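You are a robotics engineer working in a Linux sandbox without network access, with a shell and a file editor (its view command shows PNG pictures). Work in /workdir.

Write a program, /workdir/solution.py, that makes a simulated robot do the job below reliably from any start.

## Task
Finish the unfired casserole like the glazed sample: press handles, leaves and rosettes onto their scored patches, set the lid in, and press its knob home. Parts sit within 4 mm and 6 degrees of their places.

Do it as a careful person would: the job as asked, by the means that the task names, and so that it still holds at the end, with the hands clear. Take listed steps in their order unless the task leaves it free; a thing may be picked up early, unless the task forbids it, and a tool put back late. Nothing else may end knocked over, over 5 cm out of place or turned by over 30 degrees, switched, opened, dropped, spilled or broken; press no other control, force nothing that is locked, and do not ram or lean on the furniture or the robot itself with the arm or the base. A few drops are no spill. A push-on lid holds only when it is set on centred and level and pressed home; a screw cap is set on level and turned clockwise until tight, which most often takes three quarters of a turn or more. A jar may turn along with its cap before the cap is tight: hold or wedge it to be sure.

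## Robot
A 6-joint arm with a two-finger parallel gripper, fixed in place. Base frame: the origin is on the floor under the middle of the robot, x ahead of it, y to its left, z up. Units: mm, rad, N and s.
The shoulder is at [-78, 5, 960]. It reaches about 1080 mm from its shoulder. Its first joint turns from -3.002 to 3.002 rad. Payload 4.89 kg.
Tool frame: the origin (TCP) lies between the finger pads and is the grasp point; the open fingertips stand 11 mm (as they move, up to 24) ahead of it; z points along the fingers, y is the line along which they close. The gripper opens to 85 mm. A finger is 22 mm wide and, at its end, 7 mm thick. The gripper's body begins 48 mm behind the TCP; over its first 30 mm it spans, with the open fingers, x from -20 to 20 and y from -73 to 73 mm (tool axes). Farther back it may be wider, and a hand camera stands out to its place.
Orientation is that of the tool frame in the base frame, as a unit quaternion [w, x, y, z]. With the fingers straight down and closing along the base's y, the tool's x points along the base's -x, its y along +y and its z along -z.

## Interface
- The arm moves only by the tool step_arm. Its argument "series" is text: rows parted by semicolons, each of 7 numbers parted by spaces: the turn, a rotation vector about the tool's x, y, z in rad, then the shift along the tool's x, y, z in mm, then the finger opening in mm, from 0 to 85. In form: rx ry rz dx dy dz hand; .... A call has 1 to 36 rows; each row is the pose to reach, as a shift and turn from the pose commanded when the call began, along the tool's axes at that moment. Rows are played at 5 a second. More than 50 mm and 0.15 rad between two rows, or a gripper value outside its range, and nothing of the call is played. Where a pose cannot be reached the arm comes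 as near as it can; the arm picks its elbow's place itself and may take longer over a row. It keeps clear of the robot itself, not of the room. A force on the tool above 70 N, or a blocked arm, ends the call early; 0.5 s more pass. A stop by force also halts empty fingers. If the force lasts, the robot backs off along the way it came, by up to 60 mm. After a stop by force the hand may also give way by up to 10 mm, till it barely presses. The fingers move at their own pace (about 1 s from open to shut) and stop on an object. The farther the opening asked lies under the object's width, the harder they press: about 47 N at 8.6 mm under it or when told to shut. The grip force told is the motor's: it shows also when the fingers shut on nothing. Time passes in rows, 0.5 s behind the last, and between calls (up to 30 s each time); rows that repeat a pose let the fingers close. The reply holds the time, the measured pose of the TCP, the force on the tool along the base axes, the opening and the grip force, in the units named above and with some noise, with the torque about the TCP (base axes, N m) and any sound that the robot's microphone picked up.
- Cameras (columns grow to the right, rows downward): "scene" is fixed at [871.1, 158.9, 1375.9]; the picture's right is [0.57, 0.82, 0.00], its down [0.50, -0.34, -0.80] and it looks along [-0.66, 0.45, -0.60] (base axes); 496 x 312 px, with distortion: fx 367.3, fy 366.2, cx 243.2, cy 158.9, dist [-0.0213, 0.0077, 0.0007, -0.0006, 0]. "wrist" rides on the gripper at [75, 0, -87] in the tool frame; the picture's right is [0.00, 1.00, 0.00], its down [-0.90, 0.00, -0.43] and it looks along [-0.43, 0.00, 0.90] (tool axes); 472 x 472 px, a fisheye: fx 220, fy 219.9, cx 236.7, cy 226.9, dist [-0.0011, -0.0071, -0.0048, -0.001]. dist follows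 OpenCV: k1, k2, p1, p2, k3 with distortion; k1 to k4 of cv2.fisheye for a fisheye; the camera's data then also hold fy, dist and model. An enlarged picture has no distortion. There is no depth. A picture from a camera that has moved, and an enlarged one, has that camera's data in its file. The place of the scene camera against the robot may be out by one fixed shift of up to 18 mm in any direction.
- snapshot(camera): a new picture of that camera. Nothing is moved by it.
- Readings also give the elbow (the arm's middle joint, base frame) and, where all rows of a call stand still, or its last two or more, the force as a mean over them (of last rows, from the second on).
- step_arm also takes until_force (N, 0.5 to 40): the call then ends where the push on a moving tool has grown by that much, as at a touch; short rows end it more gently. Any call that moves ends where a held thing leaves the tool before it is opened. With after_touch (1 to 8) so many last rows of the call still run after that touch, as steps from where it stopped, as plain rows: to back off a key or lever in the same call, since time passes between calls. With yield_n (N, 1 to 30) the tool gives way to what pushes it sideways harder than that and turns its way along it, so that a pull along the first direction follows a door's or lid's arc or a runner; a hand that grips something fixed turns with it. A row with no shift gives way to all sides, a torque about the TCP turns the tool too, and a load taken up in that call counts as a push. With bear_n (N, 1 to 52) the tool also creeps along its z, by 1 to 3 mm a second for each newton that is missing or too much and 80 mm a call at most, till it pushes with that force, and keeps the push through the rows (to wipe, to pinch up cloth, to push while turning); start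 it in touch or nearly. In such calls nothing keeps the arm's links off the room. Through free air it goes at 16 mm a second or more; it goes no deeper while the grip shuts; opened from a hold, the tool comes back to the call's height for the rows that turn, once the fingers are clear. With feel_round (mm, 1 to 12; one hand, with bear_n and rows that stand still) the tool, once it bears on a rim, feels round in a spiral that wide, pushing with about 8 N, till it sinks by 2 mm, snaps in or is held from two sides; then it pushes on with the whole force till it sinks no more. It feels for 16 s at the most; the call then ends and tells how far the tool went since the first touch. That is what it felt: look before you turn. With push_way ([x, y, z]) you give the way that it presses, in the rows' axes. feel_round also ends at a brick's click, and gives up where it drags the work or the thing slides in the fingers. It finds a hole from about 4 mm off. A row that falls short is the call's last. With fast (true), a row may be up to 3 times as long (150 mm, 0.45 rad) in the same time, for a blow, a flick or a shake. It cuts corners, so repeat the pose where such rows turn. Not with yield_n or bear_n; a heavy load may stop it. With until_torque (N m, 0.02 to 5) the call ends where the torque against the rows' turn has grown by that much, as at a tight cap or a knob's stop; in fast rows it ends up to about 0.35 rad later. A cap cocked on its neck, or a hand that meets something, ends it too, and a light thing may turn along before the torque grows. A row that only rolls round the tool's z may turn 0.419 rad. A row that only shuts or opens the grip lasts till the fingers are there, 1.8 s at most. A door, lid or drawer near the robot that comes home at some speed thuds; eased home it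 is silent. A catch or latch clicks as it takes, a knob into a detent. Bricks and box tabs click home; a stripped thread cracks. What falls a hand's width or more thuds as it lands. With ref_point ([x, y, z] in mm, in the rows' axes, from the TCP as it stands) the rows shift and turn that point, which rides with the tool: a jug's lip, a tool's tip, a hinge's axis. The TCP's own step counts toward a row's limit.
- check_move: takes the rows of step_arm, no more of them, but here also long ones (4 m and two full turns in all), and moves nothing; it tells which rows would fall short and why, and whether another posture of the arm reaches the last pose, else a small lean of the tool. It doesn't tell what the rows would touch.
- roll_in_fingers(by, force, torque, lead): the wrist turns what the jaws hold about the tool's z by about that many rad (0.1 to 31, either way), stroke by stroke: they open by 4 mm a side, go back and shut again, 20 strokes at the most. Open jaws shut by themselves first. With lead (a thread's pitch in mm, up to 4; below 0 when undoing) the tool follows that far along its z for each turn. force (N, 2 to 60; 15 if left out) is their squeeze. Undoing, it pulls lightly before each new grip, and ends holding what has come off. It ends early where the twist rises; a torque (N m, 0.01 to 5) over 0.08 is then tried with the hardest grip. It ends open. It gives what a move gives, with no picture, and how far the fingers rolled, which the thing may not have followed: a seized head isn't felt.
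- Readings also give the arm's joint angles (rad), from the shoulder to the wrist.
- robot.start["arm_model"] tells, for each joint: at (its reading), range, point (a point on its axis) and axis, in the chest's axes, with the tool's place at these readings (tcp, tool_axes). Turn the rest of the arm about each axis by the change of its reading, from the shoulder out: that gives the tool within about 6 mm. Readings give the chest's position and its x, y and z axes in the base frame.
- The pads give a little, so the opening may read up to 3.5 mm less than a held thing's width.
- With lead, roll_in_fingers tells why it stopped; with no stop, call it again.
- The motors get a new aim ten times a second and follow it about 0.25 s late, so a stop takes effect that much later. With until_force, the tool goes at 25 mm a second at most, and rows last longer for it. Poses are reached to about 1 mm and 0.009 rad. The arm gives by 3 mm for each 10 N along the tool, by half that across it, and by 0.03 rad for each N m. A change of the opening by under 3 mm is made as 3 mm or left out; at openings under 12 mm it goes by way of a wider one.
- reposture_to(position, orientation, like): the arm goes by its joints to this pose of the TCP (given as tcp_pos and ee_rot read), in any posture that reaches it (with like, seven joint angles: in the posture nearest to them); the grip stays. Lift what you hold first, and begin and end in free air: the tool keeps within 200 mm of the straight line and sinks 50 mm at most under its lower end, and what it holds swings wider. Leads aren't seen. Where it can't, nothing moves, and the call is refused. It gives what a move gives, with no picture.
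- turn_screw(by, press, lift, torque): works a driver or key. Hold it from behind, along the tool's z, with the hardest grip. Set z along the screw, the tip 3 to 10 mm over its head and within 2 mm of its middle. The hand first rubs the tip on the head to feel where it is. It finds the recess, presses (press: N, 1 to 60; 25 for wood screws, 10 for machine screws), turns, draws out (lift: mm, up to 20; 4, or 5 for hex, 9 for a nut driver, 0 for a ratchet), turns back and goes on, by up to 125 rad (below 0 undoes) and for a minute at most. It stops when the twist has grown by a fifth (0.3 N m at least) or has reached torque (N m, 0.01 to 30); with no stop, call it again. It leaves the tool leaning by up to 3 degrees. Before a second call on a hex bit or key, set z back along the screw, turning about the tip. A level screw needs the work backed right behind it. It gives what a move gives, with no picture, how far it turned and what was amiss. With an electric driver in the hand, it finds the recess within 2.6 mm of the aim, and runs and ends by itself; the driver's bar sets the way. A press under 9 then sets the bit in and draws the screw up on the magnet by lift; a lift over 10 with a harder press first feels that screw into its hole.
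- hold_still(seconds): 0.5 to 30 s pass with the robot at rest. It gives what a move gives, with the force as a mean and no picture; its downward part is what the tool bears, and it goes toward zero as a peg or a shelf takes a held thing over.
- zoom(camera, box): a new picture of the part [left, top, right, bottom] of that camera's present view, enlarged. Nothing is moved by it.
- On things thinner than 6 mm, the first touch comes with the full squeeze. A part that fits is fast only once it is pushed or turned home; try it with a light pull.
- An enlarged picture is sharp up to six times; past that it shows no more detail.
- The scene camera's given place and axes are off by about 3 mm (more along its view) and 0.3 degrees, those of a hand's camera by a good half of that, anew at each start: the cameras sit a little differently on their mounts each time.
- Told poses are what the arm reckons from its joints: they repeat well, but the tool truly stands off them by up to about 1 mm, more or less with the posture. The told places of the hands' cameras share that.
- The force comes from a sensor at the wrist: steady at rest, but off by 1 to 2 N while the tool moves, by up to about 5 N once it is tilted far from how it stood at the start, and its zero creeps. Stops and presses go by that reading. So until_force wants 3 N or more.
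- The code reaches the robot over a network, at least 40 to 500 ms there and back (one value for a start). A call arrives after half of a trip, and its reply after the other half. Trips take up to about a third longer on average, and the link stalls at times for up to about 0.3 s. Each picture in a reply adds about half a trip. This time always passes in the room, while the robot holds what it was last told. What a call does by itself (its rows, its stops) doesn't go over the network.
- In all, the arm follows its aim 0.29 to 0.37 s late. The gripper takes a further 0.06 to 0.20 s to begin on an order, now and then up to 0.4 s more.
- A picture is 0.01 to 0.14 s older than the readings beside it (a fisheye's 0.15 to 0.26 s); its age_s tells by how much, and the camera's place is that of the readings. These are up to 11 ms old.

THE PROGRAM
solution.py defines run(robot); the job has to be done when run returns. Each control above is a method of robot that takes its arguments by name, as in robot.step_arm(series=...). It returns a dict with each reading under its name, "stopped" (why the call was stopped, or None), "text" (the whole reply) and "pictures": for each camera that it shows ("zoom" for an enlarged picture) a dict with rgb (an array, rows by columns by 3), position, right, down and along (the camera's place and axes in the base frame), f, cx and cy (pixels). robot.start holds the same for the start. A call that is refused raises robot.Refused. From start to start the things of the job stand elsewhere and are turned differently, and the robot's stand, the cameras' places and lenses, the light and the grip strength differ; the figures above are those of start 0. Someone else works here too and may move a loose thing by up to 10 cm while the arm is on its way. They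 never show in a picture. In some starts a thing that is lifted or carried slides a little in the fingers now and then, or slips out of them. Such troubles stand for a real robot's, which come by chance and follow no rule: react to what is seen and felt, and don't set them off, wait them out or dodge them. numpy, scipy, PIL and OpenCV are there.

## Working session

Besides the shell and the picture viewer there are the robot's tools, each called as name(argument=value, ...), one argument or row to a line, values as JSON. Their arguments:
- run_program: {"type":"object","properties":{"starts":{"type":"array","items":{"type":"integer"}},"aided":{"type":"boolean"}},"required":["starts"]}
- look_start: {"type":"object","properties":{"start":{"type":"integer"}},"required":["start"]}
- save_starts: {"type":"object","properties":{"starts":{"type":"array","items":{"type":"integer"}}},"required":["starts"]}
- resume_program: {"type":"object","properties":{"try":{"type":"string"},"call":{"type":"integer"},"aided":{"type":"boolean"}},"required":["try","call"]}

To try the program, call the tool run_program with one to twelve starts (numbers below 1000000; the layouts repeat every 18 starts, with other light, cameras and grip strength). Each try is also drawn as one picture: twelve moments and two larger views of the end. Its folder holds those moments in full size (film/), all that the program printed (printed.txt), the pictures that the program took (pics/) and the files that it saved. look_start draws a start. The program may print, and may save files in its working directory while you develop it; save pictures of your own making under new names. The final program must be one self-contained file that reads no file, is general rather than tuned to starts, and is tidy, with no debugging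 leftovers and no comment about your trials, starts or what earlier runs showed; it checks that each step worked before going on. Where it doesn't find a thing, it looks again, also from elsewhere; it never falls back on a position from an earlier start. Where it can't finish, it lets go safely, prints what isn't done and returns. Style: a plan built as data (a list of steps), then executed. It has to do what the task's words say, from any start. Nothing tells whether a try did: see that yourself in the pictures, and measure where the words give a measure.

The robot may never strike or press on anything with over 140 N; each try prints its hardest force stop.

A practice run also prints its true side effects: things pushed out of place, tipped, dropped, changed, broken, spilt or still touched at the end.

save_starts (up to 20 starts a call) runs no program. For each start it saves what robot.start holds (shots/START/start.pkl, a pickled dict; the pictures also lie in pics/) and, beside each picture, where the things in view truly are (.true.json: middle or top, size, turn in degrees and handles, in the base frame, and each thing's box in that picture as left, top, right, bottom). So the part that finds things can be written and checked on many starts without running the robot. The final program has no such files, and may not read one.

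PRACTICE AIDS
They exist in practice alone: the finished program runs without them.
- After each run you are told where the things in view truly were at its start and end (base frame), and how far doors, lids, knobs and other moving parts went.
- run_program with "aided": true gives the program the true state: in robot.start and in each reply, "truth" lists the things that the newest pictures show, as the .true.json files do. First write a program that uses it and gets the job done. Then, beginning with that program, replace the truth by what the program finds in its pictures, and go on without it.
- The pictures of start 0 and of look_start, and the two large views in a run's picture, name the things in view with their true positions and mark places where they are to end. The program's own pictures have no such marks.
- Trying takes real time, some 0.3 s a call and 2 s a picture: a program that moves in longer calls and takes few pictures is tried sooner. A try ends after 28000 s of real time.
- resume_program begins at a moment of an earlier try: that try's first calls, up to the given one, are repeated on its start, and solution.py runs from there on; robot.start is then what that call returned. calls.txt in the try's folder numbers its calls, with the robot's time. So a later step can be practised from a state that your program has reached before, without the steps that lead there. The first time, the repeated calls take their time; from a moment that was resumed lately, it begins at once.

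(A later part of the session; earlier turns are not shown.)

```bash
cd /workdir && ls && wc -l src/* dev/* && cat build.sh x.sh d.sh && cat src/a_base.py
```

```text
build.sh
d.sh
dev
pics
runs
shots
solution.py
src
start0
tmp
x.sh
   232 src/a_base.py
   148 src/b_shapes.py
   246 src/c_sight.py
   661 src/d_job.py
    21 dev/common.py
    33 dev/drop.py
    16 dev/e1.py
    25 dev/e10.py
    37 dev/e11.py
     8 dev/e12.py
    14 dev/e13.py
     5 dev/e14.py
     4 dev/e15.py
    18 dev/e16.py
    17 dev/e17.py
    11 dev/e18.py
     8 dev/e19.py
    37 dev/e2.py
    19 dev/e20.py
    11 dev/e21.py
    26 dev/e22.py
    13 dev/e23.py
    40 dev/e3.py
    40 dev/e4.py
    40 dev/e5.py
    40 dev/e6.py
    30 dev/e7.py
     5 dev/e8.py
     7 dev/e9.py
   136 dev/job1.py
    86 dev/job_x.py
    61 dev/lib0.py
   112 dev/lib1.py
    21 dev/s1.py
    43 dev/tail.py
    49 dev/trial.py
   320 dev/trial_last.py
    51 dev/x1.py
    42 dev/x2.py
    15 dev/xlib.py
    25 dev/xlib2.py
     6 dev/y1.py
    18 dev/y2.py
    26 dev/y3.py
    35 dev/y4.py
    21 dev/y5.py
  2879 total
#!/bin/bash
# build.sh dev | final
cd /workdir
if [ "$1" = final ]; then cat src/a_base.py src/b_shapes.py src/c_sight.py src/d_job.py | grep -v '#D$' > solution.py
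else cat src/a_base.py src/b_shapes.py src/c_sight.py src/d_job.py dev/tail.py > solution.py; fi
python -c "import ast;ast.parse(open('solution.py').read())" && wc -l solution.py
#!/bin/bash
cd /workdir; cat src/a_base.py src/b_shapes.py src/c_sight.py src/d_job.py dev/tail.py dev/xlib2.py > solution.py; echo "$1" >> solution.py
#!/bin/bash
# d.sh STEPS DROPS
cd /workdir; cat src/a_base.py src/b_shapes.py src/c_sight.py src/d_job.py dev/tail.py > solution.py; echo "STEPS=$1; DROPS=$2" >> solution.py; cat dev/drop.py >> solution.py
"""Finish the unfired casserole: press on handles, leaves and rosettes, set the lid in, press its knob home.

Lengths are in mm, angles in rad unless said otherwise, and poses are 4 x 4 matrices in the base frame.
"""
from dataclasses import dataclass, replace
from itertools import product

import cv2
import numpy as np
from scipy import ndimage
from scipy.spatial.transform import Rotation

# ---------------------------------------------------------------- geometry

UP = np.array([0.0, 0.0, 1.0])
inv = np.linalg.inv
norm = np.linalg.norm
rad = np.radians


def unit(v):
    v = np.asarray(v, float)
    return v / norm(v, axis=-1, keepdims=True)


def level(angle):
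    """Level unit vector(s) with this bearing."""
    return np.stack([np.cos(angle), np.sin(angle), np.zeros_like(angle, float)], -1)


def bearing(v):
    return np.arctan2(v[1], v[0])


def wrap(angle, period=2 * np.pi):
    return (angle + period / 2) % period - period / 2


def pose(place=(0, 0, 0), turn=(0, 0, 0)):
    T = np.eye(4)
    T[:3, :3], T[:3, 3] = Rotation.from_rotvec(turn).as_matrix(), place
    return T


def frame(place, z, x):
    """The pose at place with this z axis, and its x axis as near to x as can be."""
    z = unit(z)
    y = unit(np.cross(z, x))
    T = pose(place)
    T[:3, :3] = np.column_stack([np.cross(y, z), y, z])
    return T


def moved(T, shift):
    return pose(shift) @ T


def at_height(T, z):
    return moved(T, UP * (z - T[2, 3]))


def apply(T, points):
    return np.asarray(points) @ T[:3, :3].T + T[:3, 3]


def turn_of(T):
    return Rotation.from_matrix(T[:3, :3]).as_rotvec()


# ---------------------------------------------------------------- arm

BENCH = 740
CLEAR_HEIGHT = BENCH + 315


class Trouble(Exception):
    """A step did not work out; it may be tried again."""


class Slipped(Trouble):
    """The held thing has left the fingers."""


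class Arm:
    """Moves the tool through poses, and knows which poses it can reach."""

    def __init__(self, robot):
        self.robot = robot
        start, model = robot.start, robot.start["arm_model"]
        chest = pose(start["chest position"])
        chest[:3, :3] = np.transpose(start["chest axes"])
        self.joints = [i for i, axis in enumerate(model["axis"]) if norm(axis) > 0.5]
        self.zero = np.array(model["at"])[self.joints]
        self.limits = np.array(model["range"])[self.joints]
        self.points = apply(chest, model["point"])[self.joints]
        self.axes = unit(np.array(model["axis"])[self.joints] @ chest[:3, :3].T)
        self.home = chest @ frame(model["tcp"], model["tool_axes"][2], model["tool_axes"][0])
        self.read(start)
        self.aim, self.hand, self.rest = self.tool, 85.0, self.force

    def read(self, reply):
        w, x, y, z = reply["ee_rot"]
        self.tool = pose(reply["tcp_pos"], Rotation.from_quat([x, y, z, w]).as_rotvec())
        self.angles = np.array(reply["joint angles"])[self.joints]
        self.force = np.array(reply.get("mean force", reply["force"]))
        self.width, self.squeeze = reply["grip_width"], reply["finger_force"]

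    def outward(self, place):
        """The level direction from the robot to a place."""
        return level(bearing(place - self.points[0]))

    def forward(self, angles):
        """The tool's pose at these joint angles, and its Jacobian."""
        T, axes, points = np.eye(4), [], []
        for axis, point, angle in zip(self.axes, self.points, angles - self.zero):
            axes.append(T[:3, :3] @ axis)
            points.append(apply(T, point))
            T = T @ pose(point, axis * angle) @ pose(-point)
        T = T @ self.home
        return T, np.hstack([np.cross(axes, T[:3, 3] - points), 300 * np.array(axes)]).T

    def solve(self, goal):
        """Joint angles for a pose in the arm's present posture, or None."""
        angles = self.angles.copy()
        for _ in range(50):
            T, jacobian = self.forward(angles)
            error = np.r_[goal[:3, 3] - T[:3, 3], 300 * turn_of(goal @ inv(T))]
            if norm(error) < 0.3:
                angles[-1] = wrap(angles[-1])
                return angles if abs(angles[-1]) < self.limits[-1, 1] - 0.05 else None
            step = np.linalg.solve(jacobian.T @ jacobian + 25 * np.eye(6), jacobian.T @ error)
            angles += step / max(1, abs(step).max() / 0.35)
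            angles[:-1] = np.clip(angles[:-1], *self.limits[:-1].T)
        return None

    def reaches(self, *goals, spare=15):
        """Whether all these poses can be reached, with some reach to spare."""
        return all(self.solve(moved(T, self.outward(T[:3, 3]) * extra)) is not None
                   for T in goals for extra in (spare, 0))

    def play(self, poses, hand=None, **options):
        """One step_arm call through these poses, with one opening or one for each; gives its reply."""
        openings = np.broadcast_to(self.hand if hand is None else hand, len(poses))
        steps = [inv(self.aim) @ T for T in poses]
        rows = (" ".join(f"{v:.4f}" for v in (*turn_of(S), *S[:3, 3], opening)) for S, opening in zip(steps, openings))
        reply = self.robot.step_arm(series=";".join(rows), **options)
        self.read(reply)
        self.aim, self.hand = self.tool if reply["stopped"] or "bear_n" in options else poses[-1], openings[-1]
        if "left the tool" in (reply["stopped"] or ""):
            raise Slipped("it slipped out of the fingers")
        return reply

    def still(self, rows=4, hand=None, **options):
        return self.play([self.aim] * rows, hand, **options)

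    def path(self, goals, step):
        """Rows along straight lines through the goals; wide turns go the way that the joints allow."""
        rows, last, angles = [], self.aim, self.angles
        for goal in goals:
            turn = turn_of(inv(last) @ goal)
            count = int(np.ceil(max(norm(goal[:3, 3] - last[:3, 3]) / step, norm(turn) / 0.12, 1)))
            ends = self.solve(goal)
            if ends is None:
                raise Trouble("a pose is out of reach")
            by_joints = abs(ends - angles).max() > 0.4
            if by_joints:
                count = max(count, int(np.ceil(abs(ends - angles).sum() / 0.1)))
            for share in np.arange(1, count) / count:
                T = self.forward(angles + (ends - angles) * share)[0] if by_joints else last @ pose(turn=turn * share)
                T[:3, 3] = last[:3, 3] + (goal[:3, 3] - last[:3, 3]) * share
                rows.append(T)
            rows.append(goal)
            last, angles = goal, ends
        return rows

    def move(self, *goals, hand=None, step=40, touch=None):
        """Go through the goals. With touch (N) it stops at a contact, and tells whether there was one."""
        rows = self.path(goals, step) + [goals[-1]]
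        options = {"until_force": touch} if touch else {}
        for first in range(0, len(rows), 36):
            stopped = self.play(rows[first:first + 36], hand, **options)["stopped"]
            if stopped and touch:
                return True
            if stopped:
                raise Trouble(f"the arm was stopped: {stopped}")
        miss = self.tool[:3, 3] - self.aim[:3, 3]
        if norm(miss) > 6:
            self.aim = self.tool
            raise Trouble("the arm fell short")
        self.aim = moved(self.aim, miss / 2)
        return False

    def travel(self, goal, hand=None):
        """Go to a pose by way of a height that clears everything on the bench."""
        self.move(self.above(self.aim), self.above(goal), goal, hand=hand)

    def above(self, T):
        """A pose over T at the travelling height, drawn in toward the robot as far as its reach demands."""
        raised = at_height(T, max(T[2, 3], CLEAR_HEIGHT))
        options = (moved(raised, -pull * self.outward(T[:3, 3])) for pull in range(0, 200, 20))
        return next((option for option in options if self.reaches(option, spare=5)), T)

    def withdraw(self, shift):
        """Take the opened fingers off a thing, which may be told as the thing leaving them."""
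        goal = moved(self.aim, shift)
        try:
            self.move(goal, step=15)
        except Slipped:
            self.move(goal, step=15)

    def feel(self, way, depth, force, step):
        """Go this way, by depth at most, till the tool bears lightly on something; gives the pose of the touch."""
        self.still(3)
        self.rest, goal = self.force, moved(self.aim, way * depth)
        while self.move(goal, step=step, touch=force):
            touch = self.aim
            self.play([moved(touch, way)] * 3)
            if self.push(way) > 1:
                return touch
            if (goal - self.aim)[:3, 3] @ way < 0:
                break
        raise Trouble("it met nothing where it was to touch")

    def push(self, way):
        """How much harder the tool pushes this way than before it last felt for something."""
        return (self.rest - self.force) @ way

    def bear(self, way, force):
        """Creep on from a touch, by a few mm at most, till the tool pushes with this force."""
        for _ in range(6):
            if self.push(way) < force:
                self.play([moved(self.aim, way / 2)] * 3)
```

```bash
cd /workdir && cat src/b_shapes.py
```

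```text
# ---------------------------------------------------------------- shapes


class Shape:
    """A solid given by its signed distance function. Its origin is the middle of its foot."""

    def __init__(self, distance, radius, height, shell=1.5, tries=300000):
        self.distance, self.radius, self.height = distance, radius, height
        low, high = np.array([-radius, -radius, 0]) - shell, np.array([radius, radius, height]) + shell
        cloud = np.random.default_rng(0).uniform(low, high, (tries, 3))
        cloud = cloud[abs(distance(cloud) - 0.6 * shell) < 0.4 * shell]
        for _ in range(2):
            slope = np.stack([distance(cloud + d) - distance(cloud - d) for d in 0.1 * np.eye(3)], -1) / 0.2
            self.normals = unit(slope + 1e-9)
            self.points = cloud - self.normals * (distance(cloud) / (norm(slope, axis=1) + 1e-9))[:, None]
            cloud = self.points + self.normals * shell / 2

    def hides(self, points, eye):
        """Which points lie behind the solid, seen from eye."""
        rays = unit(eye - points)
        middle = ((UP * self.height / 2 - points) * rays).sum(1, keepdims=True)
        first = np.maximum(middle - self.radius, 0)
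        steps = first + np.linspace(0.1, 1, 24) ** 1.5 * np.maximum(middle + self.radius - first, 0)
        return self.distance(points[:, None] + rays[:, None] * steps[..., None]).min(1) < -0.3

    def grazed(self, eye):
        """Points where the line of sight grazes the solid, the truest first, and their outward directions."""
        slant = abs(np.einsum("ij,ij->i", self.normals, unit(self.points - eye)))
        chosen = np.flatnonzero(slant < 0.1)
        chosen = chosen[np.argsort(slant[chosen])]
        return self.points[chosen], self.normals[chosen]

    def outline(self, eye, spacing):
        """The grazed points that can be seen from eye, thinned out to this spacing."""
        points, normals = self.grazed(eye)
        cells = np.floor(unit(points - eye) * norm(eye) / spacing) @ (1, 1e4, 1e8)
        chosen = np.unique(cells, return_index=True)[1]
        chosen = chosen[~self.hides(points[chosen], eye)]
        return points[chosen], normals[chosen]

    def resting(self, degrees):
        """Its pose on a level top when it is tipped sideways by so much, with its top toward x."""
        T = pose(turn=(0, rad(degrees), 0)) @ pose(-UP * self.height / 2, UP * np.pi / 2)
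        return moved(T, -UP * apply(T, self.points)[:, 2].min())


def turned(profile, swell=lambda angle: 1):
    """Distance function of a profile (radius, height) swept round z; swell scales the radius by the bearing."""
    corners = np.array(profile, float)
    corners = np.vstack([corners, corners[::-1] * (-1, 1)])
    r, z = np.arange(0, corners[:, 0].max() + 8, 0.25), np.arange(-8, corners[:, 1].max() + 8, 0.25)
    grid = np.stack(np.meshgrid(r, z, indexing="ij"), -1)
    table, inside = np.full(grid.shape[:2], np.inf), np.zeros(grid.shape[:2], bool)
    for a, b in zip(corners, np.roll(corners, 1, 0)):
        share = np.clip((grid - a) @ (b - a) / ((b - a) @ (b - a)), 0, 1)
        table = np.minimum(table, norm(grid - a - share[..., None] * (b - a), axis=-1))
        if a[1] != b[1]:
            crossing = a[0] + (z - a[1]) * (b[0] - a[0]) / (b[1] - a[1])
            inside ^= ((a[1] > z) != (b[1] > z)) & (r[:, None] < crossing)
    table[inside] *= -1

    def distance(p):
        radius = np.hypot(p[..., 0], p[..., 1]) / swell(np.arctan2(p[..., 1], p[..., 0]))
        beyond = np.hypot(np.maximum(radius - r[-1], 0), p[..., 2] - np.clip(p[..., 2], z[0], z[-1]))
        return ndimage.map_coordinates(table, [4 * radius, 4 * (p[..., 2] - z[0])], order=1, mode="nearest") + beyond
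    return distance


HANDLE_FOOT = turned([(8.1, 0), (8, 1.5), (5.8, 9.5)])


def handle_distance(p):
    x, y, z = abs(p[..., 0]), p[..., 1], p[..., 2] - 3.5
    arch = np.sqrt((np.hypot(x, np.maximum(z, 0)) - 21.2) ** 2 + y ** 2 + np.minimum(z, 0) ** 2) - 5.8
    return np.minimum(np.maximum(arch, -p[..., 2]), HANDLE_FOOT(np.stack([x - 21.2, y, p[..., 2]], -1)))


def leaf_swell(angle):
    across = 10.2 * abs(np.sin(angle))
    return (np.hypot(across, 15.55) - across) / 8.4


def rosette_swell(angle):
    return 0.92 + 0.08 * np.cos(8 * angle)


def slab_distance(p):
    beyond = abs(p - UP * 12.5) - (83, 118, 10.5)
    return norm(np.maximum(beyond, 0), axis=-1) + np.minimum(beyond.max(-1), 0) - 2


SEAT = frame((87.3, 0, 93.3), (np.sin(rad(46)), 0, np.cos(rad(46))), (0, 1, 0))
PATCHES = {90: (33.4, 12), -90: (33.4, 12), 54: (17.6, 9.8), -54: (17.6, 9.8), 18: (13.5, 13.5), -18: (13.5, 13.5)}


def seat_on(pot, degrees):
    """The pose of a scored patch: z stands out of the pot's shoulder, x runs round the pot."""
    return pot @ pose(turn=UP * rad(degrees)) @ SEAT


class Pot(Shape):
    """The casserole on its bat. Its x axis points between the two round patches."""

    def __init__(self):
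        profile = [(108, 0), (110.2, 2.3), (110.2, 8.2), (68, 8.2), (80, 21), (87.4, 31), (94.3, 43), (99.4, 57),
                   (100.3, 65), (99.3, 76), (97.5, 80), (86.3, 92.3), (76, 102), (72, 112), (74, 117.6), (77.1, 118.9),
                   (78.4, 122), (77.1, 125.1), (74, 126.4), (71, 126.2), (69.2, 124), (68.7, 115.5), (59.8, 115),
                   (60, 110), (90, 75), (92, 55), (62, 15)]
        super().__init__(turned(profile), 110, 126, shell=3, tries=1200000)
        ring = level(np.linspace(0, 2 * np.pi, 120, endpoint=False))
        self.patches = [(seat_on(np.eye(4), degrees), ring * (a, b, 0) - 0.9 * UP, unit(ring * (b, a, 0)))
                        for degrees, (a, b) in PATCHES.items()]

    def grazed(self, eye):
        curves = [(apply(seat, points), normals @ seat[:3, :3].T) for seat, points, normals in self.patches
                  if unit(eye - seat[:3, 3]) @ seat[:3, 2] > 0.3]
        return tuple(map(np.vstack, zip(*curves, super().grazed(eye))))


HANDLE = Shape(handle_distance, 30, 31, tries=600000)
LEAF = Shape(turned([(7.4, 0), (8.4, 1.4), (8.4, 5.9), (7.5, 8.3)], leaf_swell), 17, 8.3, tries=100000)
ROSETTE = Shape(turned([(12.5, 0), (12.5, 5.8), (11.1, 7.6)], rosette_swell), 13, 8, tries=100000)
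LID = Shape(turned([(66.5, 0), (66.5, 5.2), (50, 13), (30, 20), (8, 23), (8, 33), (6.5, 35)]), 67, 35, shell=2.5, tries=600000)
KNOB = Shape(turned([(13, 0), (10.8, 2.9), (8.8, 9), (11.8, 12.7), (19.2, 17), (18.9, 23.2), (17.3, 25.6), (8, 28)]), 20, 28, tries=150000)
SLAB = Shape(slab_distance, 150, 25, shell=3)
POT = Pot()
POT_HULL = Shape(turned([(110, 0), (110, 8), (99, 76), (78, 125)]), 110, 126, shell=4, tries=100000)
VEIN = np.linspace((-10, 0, 8.3), (10, 0, 8.3), 40)
BOSS = 4.2 * level(np.linspace(0, 2 * np.pi, 40)) + 7.6 * UP
GALLERY = 60 * level(np.linspace(0, 2 * np.pi, 120)) + 115 * UP


def fingertips(opening):
    """How far the fingertips stand ahead of the TCP."""
    return np.interp(opening, (0, 25, 40, 60, 85), (24.3, 24.2, 23, 19.5, 11))


def hand_outline(opening):
    """Points round the gripper and its camera in the tool's frame, with a little to spare."""
    backs = np.r_[0:24:4, 24:200:8]
    half_x = np.interp(backs, (0, 40, 70, 105, 115), (11, 15, 23, 23, 44))
    half_y = np.interp(backs, (0, 44, 100, 125), (opening / 2 + 7, opening / 2 + 33, 70, 44))
    inner_y = np.interp(backs, (50, 70), (opening / 2, 20))
    body = [np.column_stack([x * half_x, y, fingertips(opening) - backs])
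            for x in (-1, 0, 1) for y in (-half_y, -inner_y, inner_y, half_y)]
    return np.vstack([*body, *product((61, 81, 101), (-20, 0, 20), (-120, -80))])
```

```bash
cd /workdir && cat src/c_sight.py
```

```text
# ---------------------------------------------------------------- sight


def sample(image, pixels):
    """Image values at an array (..., 2) of pixel places; zero outside."""
    count = pixels.size // 2
    places = np.zeros((count // 1024 + 1, 1024, 2), np.float32)
    places.reshape(-1, 2)[:count] = pixels.reshape(-1, 2)
    values = cv2.remap(image, places, None, cv2.INTER_LINEAR).reshape(-1, *image.shape[2:])
    return values[:count].reshape(*pixels.shape[:-1], *image.shape[2:])


def blur(image, sigma):
    return cv2.GaussianBlur(image, (0, 0), sigma) if sigma else image


class View:
    """A picture of the hand camera, with the camera's pose and the hand's state."""

    def __init__(self, picture, tool, opening, mount):
        self.picture, self.tool, self.opening = picture, tool, opening
        self.camera = pose(picture["position"] + tool[:3, :3] @ mount)
        self.camera[:3, :3] = np.column_stack([picture["right"], picture["down"], picture["along"]])
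        self.eye = self.camera[:3, 3]
        red, green, blue = np.log(np.moveaxis(picture["rgb"].astype(np.float32), -1, 0) + 12)
        self.colour = np.dstack([green, red - green, green - blue])
        self.fields = {}

    def project(self, points):
        p, c = self.picture, (points - self.eye) @ self.camera[:3, :3]
        side = np.hypot(c[..., 0], c[..., 1]) + 1e-9
        if p.get("model") == "fisheye":
            angle = np.arctan2(side, c[..., 2])
            scale = angle * np.polyval([*p["dist"][::-1], 1], angle ** 2) / side
        else:
            scale = 1 / np.maximum(c[..., 2], 1e-3)
        return c[..., :2] * scale[..., None] * (p["f"], p.get("fy", p["f"])) + (p["cx"], p["cy"])

    def shows(self, points):
        """Which points are in the picture and not behind the gripper."""
        pixels, (rows, columns) = self.project(points), self.colour.shape[:2]
        inside = ((pixels > 4) & (pixels < (columns - 5, rows - 5))).all(-1)
        inside &= unit(points - self.eye) @ self.camera[:3, 2] > 0.45
        eye, ends = apply(inv(self.tool), self.eye), apply(inv(self.tool), points)
        for x in np.linspace(-12, 12, 5):
            share = (eye[0] - x) / np.maximum(eye[0] - ends[..., 0], 1e-3)
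            side = abs(eye[1] + share * (ends[..., 1] - eye[1])) - self.opening / 2
            back = fingertips(self.opening) + 1 - (eye[2] + share * (ends[..., 2] - eye[2]))
            inside &= (share > 1) | (back < 0) | ((back < 55) & ((side < -1) | (side > 10 + 0.7 * back)))
        return inside

    def edges(self, sigma):
        """The field of edges, evened in strength, as the cosine and sine of twice their direction."""
        if not self.fields:
            colour = blur(self.colour * np.float32((1, 2, 1.5)), 1.0)
            dy, dx = np.gradient(colour, axis=(0, 1))
            xx, yy, xy = (dx * dx).sum(-1), (dy * dy).sum(-1), (dx * dy).sum(-1)
            self.fields[0] = np.dstack([xx - yy, 2 * xy]) / (2 * blur(xx + yy, 3) + 0.012 ** 2)[..., None]
        if sigma not in self.fields:
            self.fields[sigma] = blur(self.fields[0], sigma)
        return self.fields[sigma]

    def paint(self, name, bench, shaded=False):
        """How well each pixel has the colour of this name, from 0 to 1, given the colour of the bench."""
        light, red, yellow = np.moveaxis(self.colour - np.float32(bench), -1, 0)
        grey = ramp(yellow, 0.25, 0.12) * ramp(abs(red), 0.22, 0.12)
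        return {"clay": ramp(yellow, 0.08, 0.28) * ramp(red, -0.06, 0.03) * ramp(red, 0.42, 0.3),
                "green": ramp(red, -0.06, -0.22),
                "white": grey if shaded else grey * ramp(light, -0.45, 0.3),
                "slate": grey * ramp(light, -0.25, -0.55) * ramp(light, -1.8, -1.3)}[name]

    def grain(self, place):
        """The size of a pixel at a place, in mm."""
        return norm(place - self.eye) / self.picture["f"]

    def outline(self, shape, T, covers=()):
        """The outline of a shape at pose T as seen here: points (shape's frame), pixels, outward directions."""
        eye = apply(inv(T), self.eye)
        points, normals = shape.outline(eye, 5 * self.grain(T[:3, 3]))
        seen = self.shows(apply(T, points))
        for other, place in covers:
            seen &= ~other.hides(apply(inv(place) @ T, points), apply(inv(place), self.eye))
        points, normals = points[seen], normals[seen]
        pixels = self.project(apply(T, points))
        along = self.project(apply(T, points + 0.1 * np.cross(normals, unit(points - eye)))) - pixels
        outward = self.project(apply(T, points + 0.1 * normals)) - pixels
        across = unit(along[:, ::-1] * (1, -1) + 1e-12)
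        return points, pixels, across * np.sign((across * outward).sum(1))[:, None]


def ramp(values, low, high):
    return np.clip((values - low) / (high - low), 0, 1)


def disc(centre, radius, step):
    """A level grid of places round centre."""
    marks = np.arange(-radius, radius + step / 2, step)
    grid = np.stack(np.meshgrid(marks, marks, [0]), -1).reshape(-1, 3)
    return centre + grid[norm(grid, axis=1) <= radius]


def search(view, shape, paint, stances, places, least=0.2):
    """Scores and poses (a stance at a place) where the paint fills the shape's outline and ends there, best first."""
    middles = places + apply(stances[0], UP * shape.height / 2)
    reach = int(shape.radius / view.grain(places.mean(0))) | 1
    places = places[view.shows(middles) & (sample(cv2.blur(paint, (reach, reach)), view.project(middles)) > 0.12)]
    tiles = np.floor(5 * unit(places - view.eye)) @ (1, 1e2, 1e4)
    scores = np.zeros((len(stances), len(places)))
    for tile in np.unique(tiles):
        here = places[tiles == tile]
        margin = max(1.5, shape.radius / 20, 1.3 * view.grain(here[0]))
        for row, stance in zip(scores, stances):
            points, normals = shape.outline(apply(inv(stance), view.eye - here.mean(0)), shape.radius / 5)
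            inner, outer = (sample(paint, view.project(here[:, None] + apply(stance, points + normals * side)))
                            for side in (-margin, margin))
            row[tiles == tile] = (inner - outer).mean(1)
    best, scores, found = scores.argmax(0), scores.max(0), []
    while scores.max(initial=0) > least and len(found) < 5:
        i = scores.argmax()
        found.append((scores[i], moved(stances[best[i]], places[i])))
        scores[norm(places - places[i], axis=1) < max(13, shape.radius / 3)] = 0
    return found


def bench_colour(view, centre):
    """The commonest colour among the lighter and greyer places round centre."""
    places = disc(centre, 330, 8)
    colours = sample(view.colour, view.project(places[view.shows(places)]))
    colours = colours[colours[:, 0] > np.percentile(colours[:, 0], 35)]
    tint = colours[:, 1] + colours[:, 2]
    colour = np.median(colours[tint < np.percentile(tint, 25) + 0.12], 0)
    for _ in range(3):
        colour = np.median(colours[norm((colours - colour) * (1, 3, 2), axis=1) < 0.25], 0)
    return colour


def doubled(directions):
    x, y = directions.T
    return np.float32(np.column_stack([x * x - y * y, 2 * x * y]))


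def fit(views, shape, guess, spread, covers=(), axes=None):
    """The pose near guess that best lays the shape's outline on the edges in the views.

    spread tells how far the guess may be out, along (mm) and about (degrees) the axes, which default to its own.
    """
    rng, scale = np.random.default_rng(0), np.r_[spread[:3], rad(spread[3:])]
    axes, freedoms = guess if axes is None else axes, np.diag(scale)[scale > 0]

    def placed(change):
        return axes @ pose(*np.split(change @ freedoms, 2)) @ inv(axes) @ guess

    def scorer(view, start, sigma):
        points, pixels, outward = view.outline(shape, placed(start), covers)
        slopes = [100 * (view.project(apply(placed(start + d), points)) - pixels) for d in 0.01 * np.eye(len(start))]
        return lambda changes: np.tensordot(
            sample(view.edges(sigma), pixels + np.tensordot(changes - start, slopes, 1)), doubled(outward))

    best, scatter, count = np.zeros(len(freedoms)), np.eye(len(freedoms)), 2000
    for sigma in (5, 2.5, 1.2, 0):
        scorers = [scorer(view, best, sigma) for view in views]
        for _ in range(3):
            changes = np.vstack([best, rng.multivariate_normal(best, scatter, count)])
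            scores = sum(score(changes) for score in scorers)
            elite = changes[np.argsort(0.01 * max(scores.max(), 1) * (changes ** 2).sum(1) - scores)[:20]]
            best, count = elite[0], 300
            scatter = 0.25 * scatter + (elite - best).T @ (elite - best) / len(elite)
    return placed(best)


def match(view, shape, T, covers=()):
    """The share of the shape's outline that lies on an edge."""
    _, pixels, outward = view.outline(shape, T, covers)
    near = pixels + outward * np.arange(-1, 2)[:, None, None]
    return ((sample(view.edges(0), near) * doubled(outward)).sum(-1).max(0) > 0.4).sum() / max(len(pixels), 20)


def filled(view, shape, T, paint, covers=()):
    """How well the paint fills the shape's outline."""
    _, pixels, outward = view.outline(shape, T, covers)
    return sample(paint, pixels - outward * 2.5 / view.grain(T[:3, 3])).sum() / max(len(pixels), 20)


def marked(view, T, line):
    """Whether a line on the thing at pose T is seen."""
    pixels = view.project(apply(T, line))
    along, shifts = unit(np.gradient(pixels, axis=0)), disc(np.zeros(3), 1.2, 0.2)[:, None, :2] / view.grain(T[:3, 3])
    view.picture.setdefault("log", {})["mark"] = -(sample(view.edges(1.2), pixels + shifts) * doubled(along)).sum(-1).mean(1).min()  #D
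    return (sample(view.edges(1.2), pixels + shifts) * doubled(along)).sum(-1).mean(1).min() < -0.22


def fit_in_gap(view, shape, guess, covers):
    """The pose, shifted level from guess, at which the shape stands out best from the dark gap round it."""
    points, _, outward = view.outline(shape, guess, covers)
    shifts, step = disc(np.zeros(3), 4, 0.2), outward * 0.6 / view.grain(guess[:3, 3])
    pixels, light = view.project(apply(guess, points) + shifts[:, None]), blur(view.colour[..., 0], 1)
    return moved(guess, shifts[(sample(light, pixels - step) - sample(light, pixels + step)).sum(1).argmax()])


def facing(view, pot, spots):
    """The pot, turned so that its scored patches and these spots (a paint and a place on it) lie as in the view."""
    rings = np.array([apply(seat, ring) for seat, ring, _ in POT.patches])

    def misfit(T):
        pixels = view.project(apply(T, rings))
        along = unit(np.roll(pixels, 1, 1) - np.roll(pixels, -1, 1)).reshape(-1, 2)
        painted = sum(sample(paint, view.project(apply(T, place))) for paint, place in spots)
        return (sample(view.edges(1.2), pixels.reshape(-1, 2)) * doubled(along)).sum() - 60 * painted
    return min((pot @ pose(turn=UP * angle) for angle in rad(np.arange(360))), key=misfit)


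class Eye:
    """Takes pictures with the hand camera. mount is how far the camera truly sits from its told place."""

    def __init__(self, robot, arm):
        self.robot, self.arm, self.mount = robot, arm, np.zeros(3)
        self.first = self.view(robot.start["pictures"]["wrist"])

    def view(self, picture):
        LOG.append(dict(picture, tool=self.arm.tool, w=self.arm.width, mount=self.mount, fits=[], tag=tag()))  #D
        picture["log"] = LOG[-1]  #D
        return View(picture, self.arm.tool, self.arm.width, self.mount)

    def whole(self):
        return self.view(self.robot.snapshot(camera="wrist")["pictures"]["wrist"])

    def zoom(self, place, radius):
        """An enlarged picture of what lies within radius of a place."""
        first = self.first
        place = apply(first.tool @ inv(self.arm.tool), place)
        half = np.clip(np.arctan(radius / norm(place - first.eye)) * first.picture["f"], 40, 200)
        middle = np.clip(first.project(place), half, np.array(first.colour.shape[1::-1]) - half)
        box = np.r_[middle - half, middle + half].astype(int).tolist()
        return self.view(self.robot.zoom(camera="wrist", box=box)["pictures"]["zoom"])

    def stand(self, place, distance, side=UP, x=None):
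        """A pose of the tool from which a place is seen from this side, or from as near to it as the arm reaches."""
        outward, offset = self.arm.outward(place), apply(inv(self.first.tool), self.first.eye)
        for lean in np.arange(0, 1, 0.15):
            back = unit(side - lean * outward)
            T = frame(place + back * distance, -back, -outward if x is None else x) @ pose(-offset)
            if self.arm.reaches(T):
                return T
        raise Trouble("a place to look from is out of reach")
```

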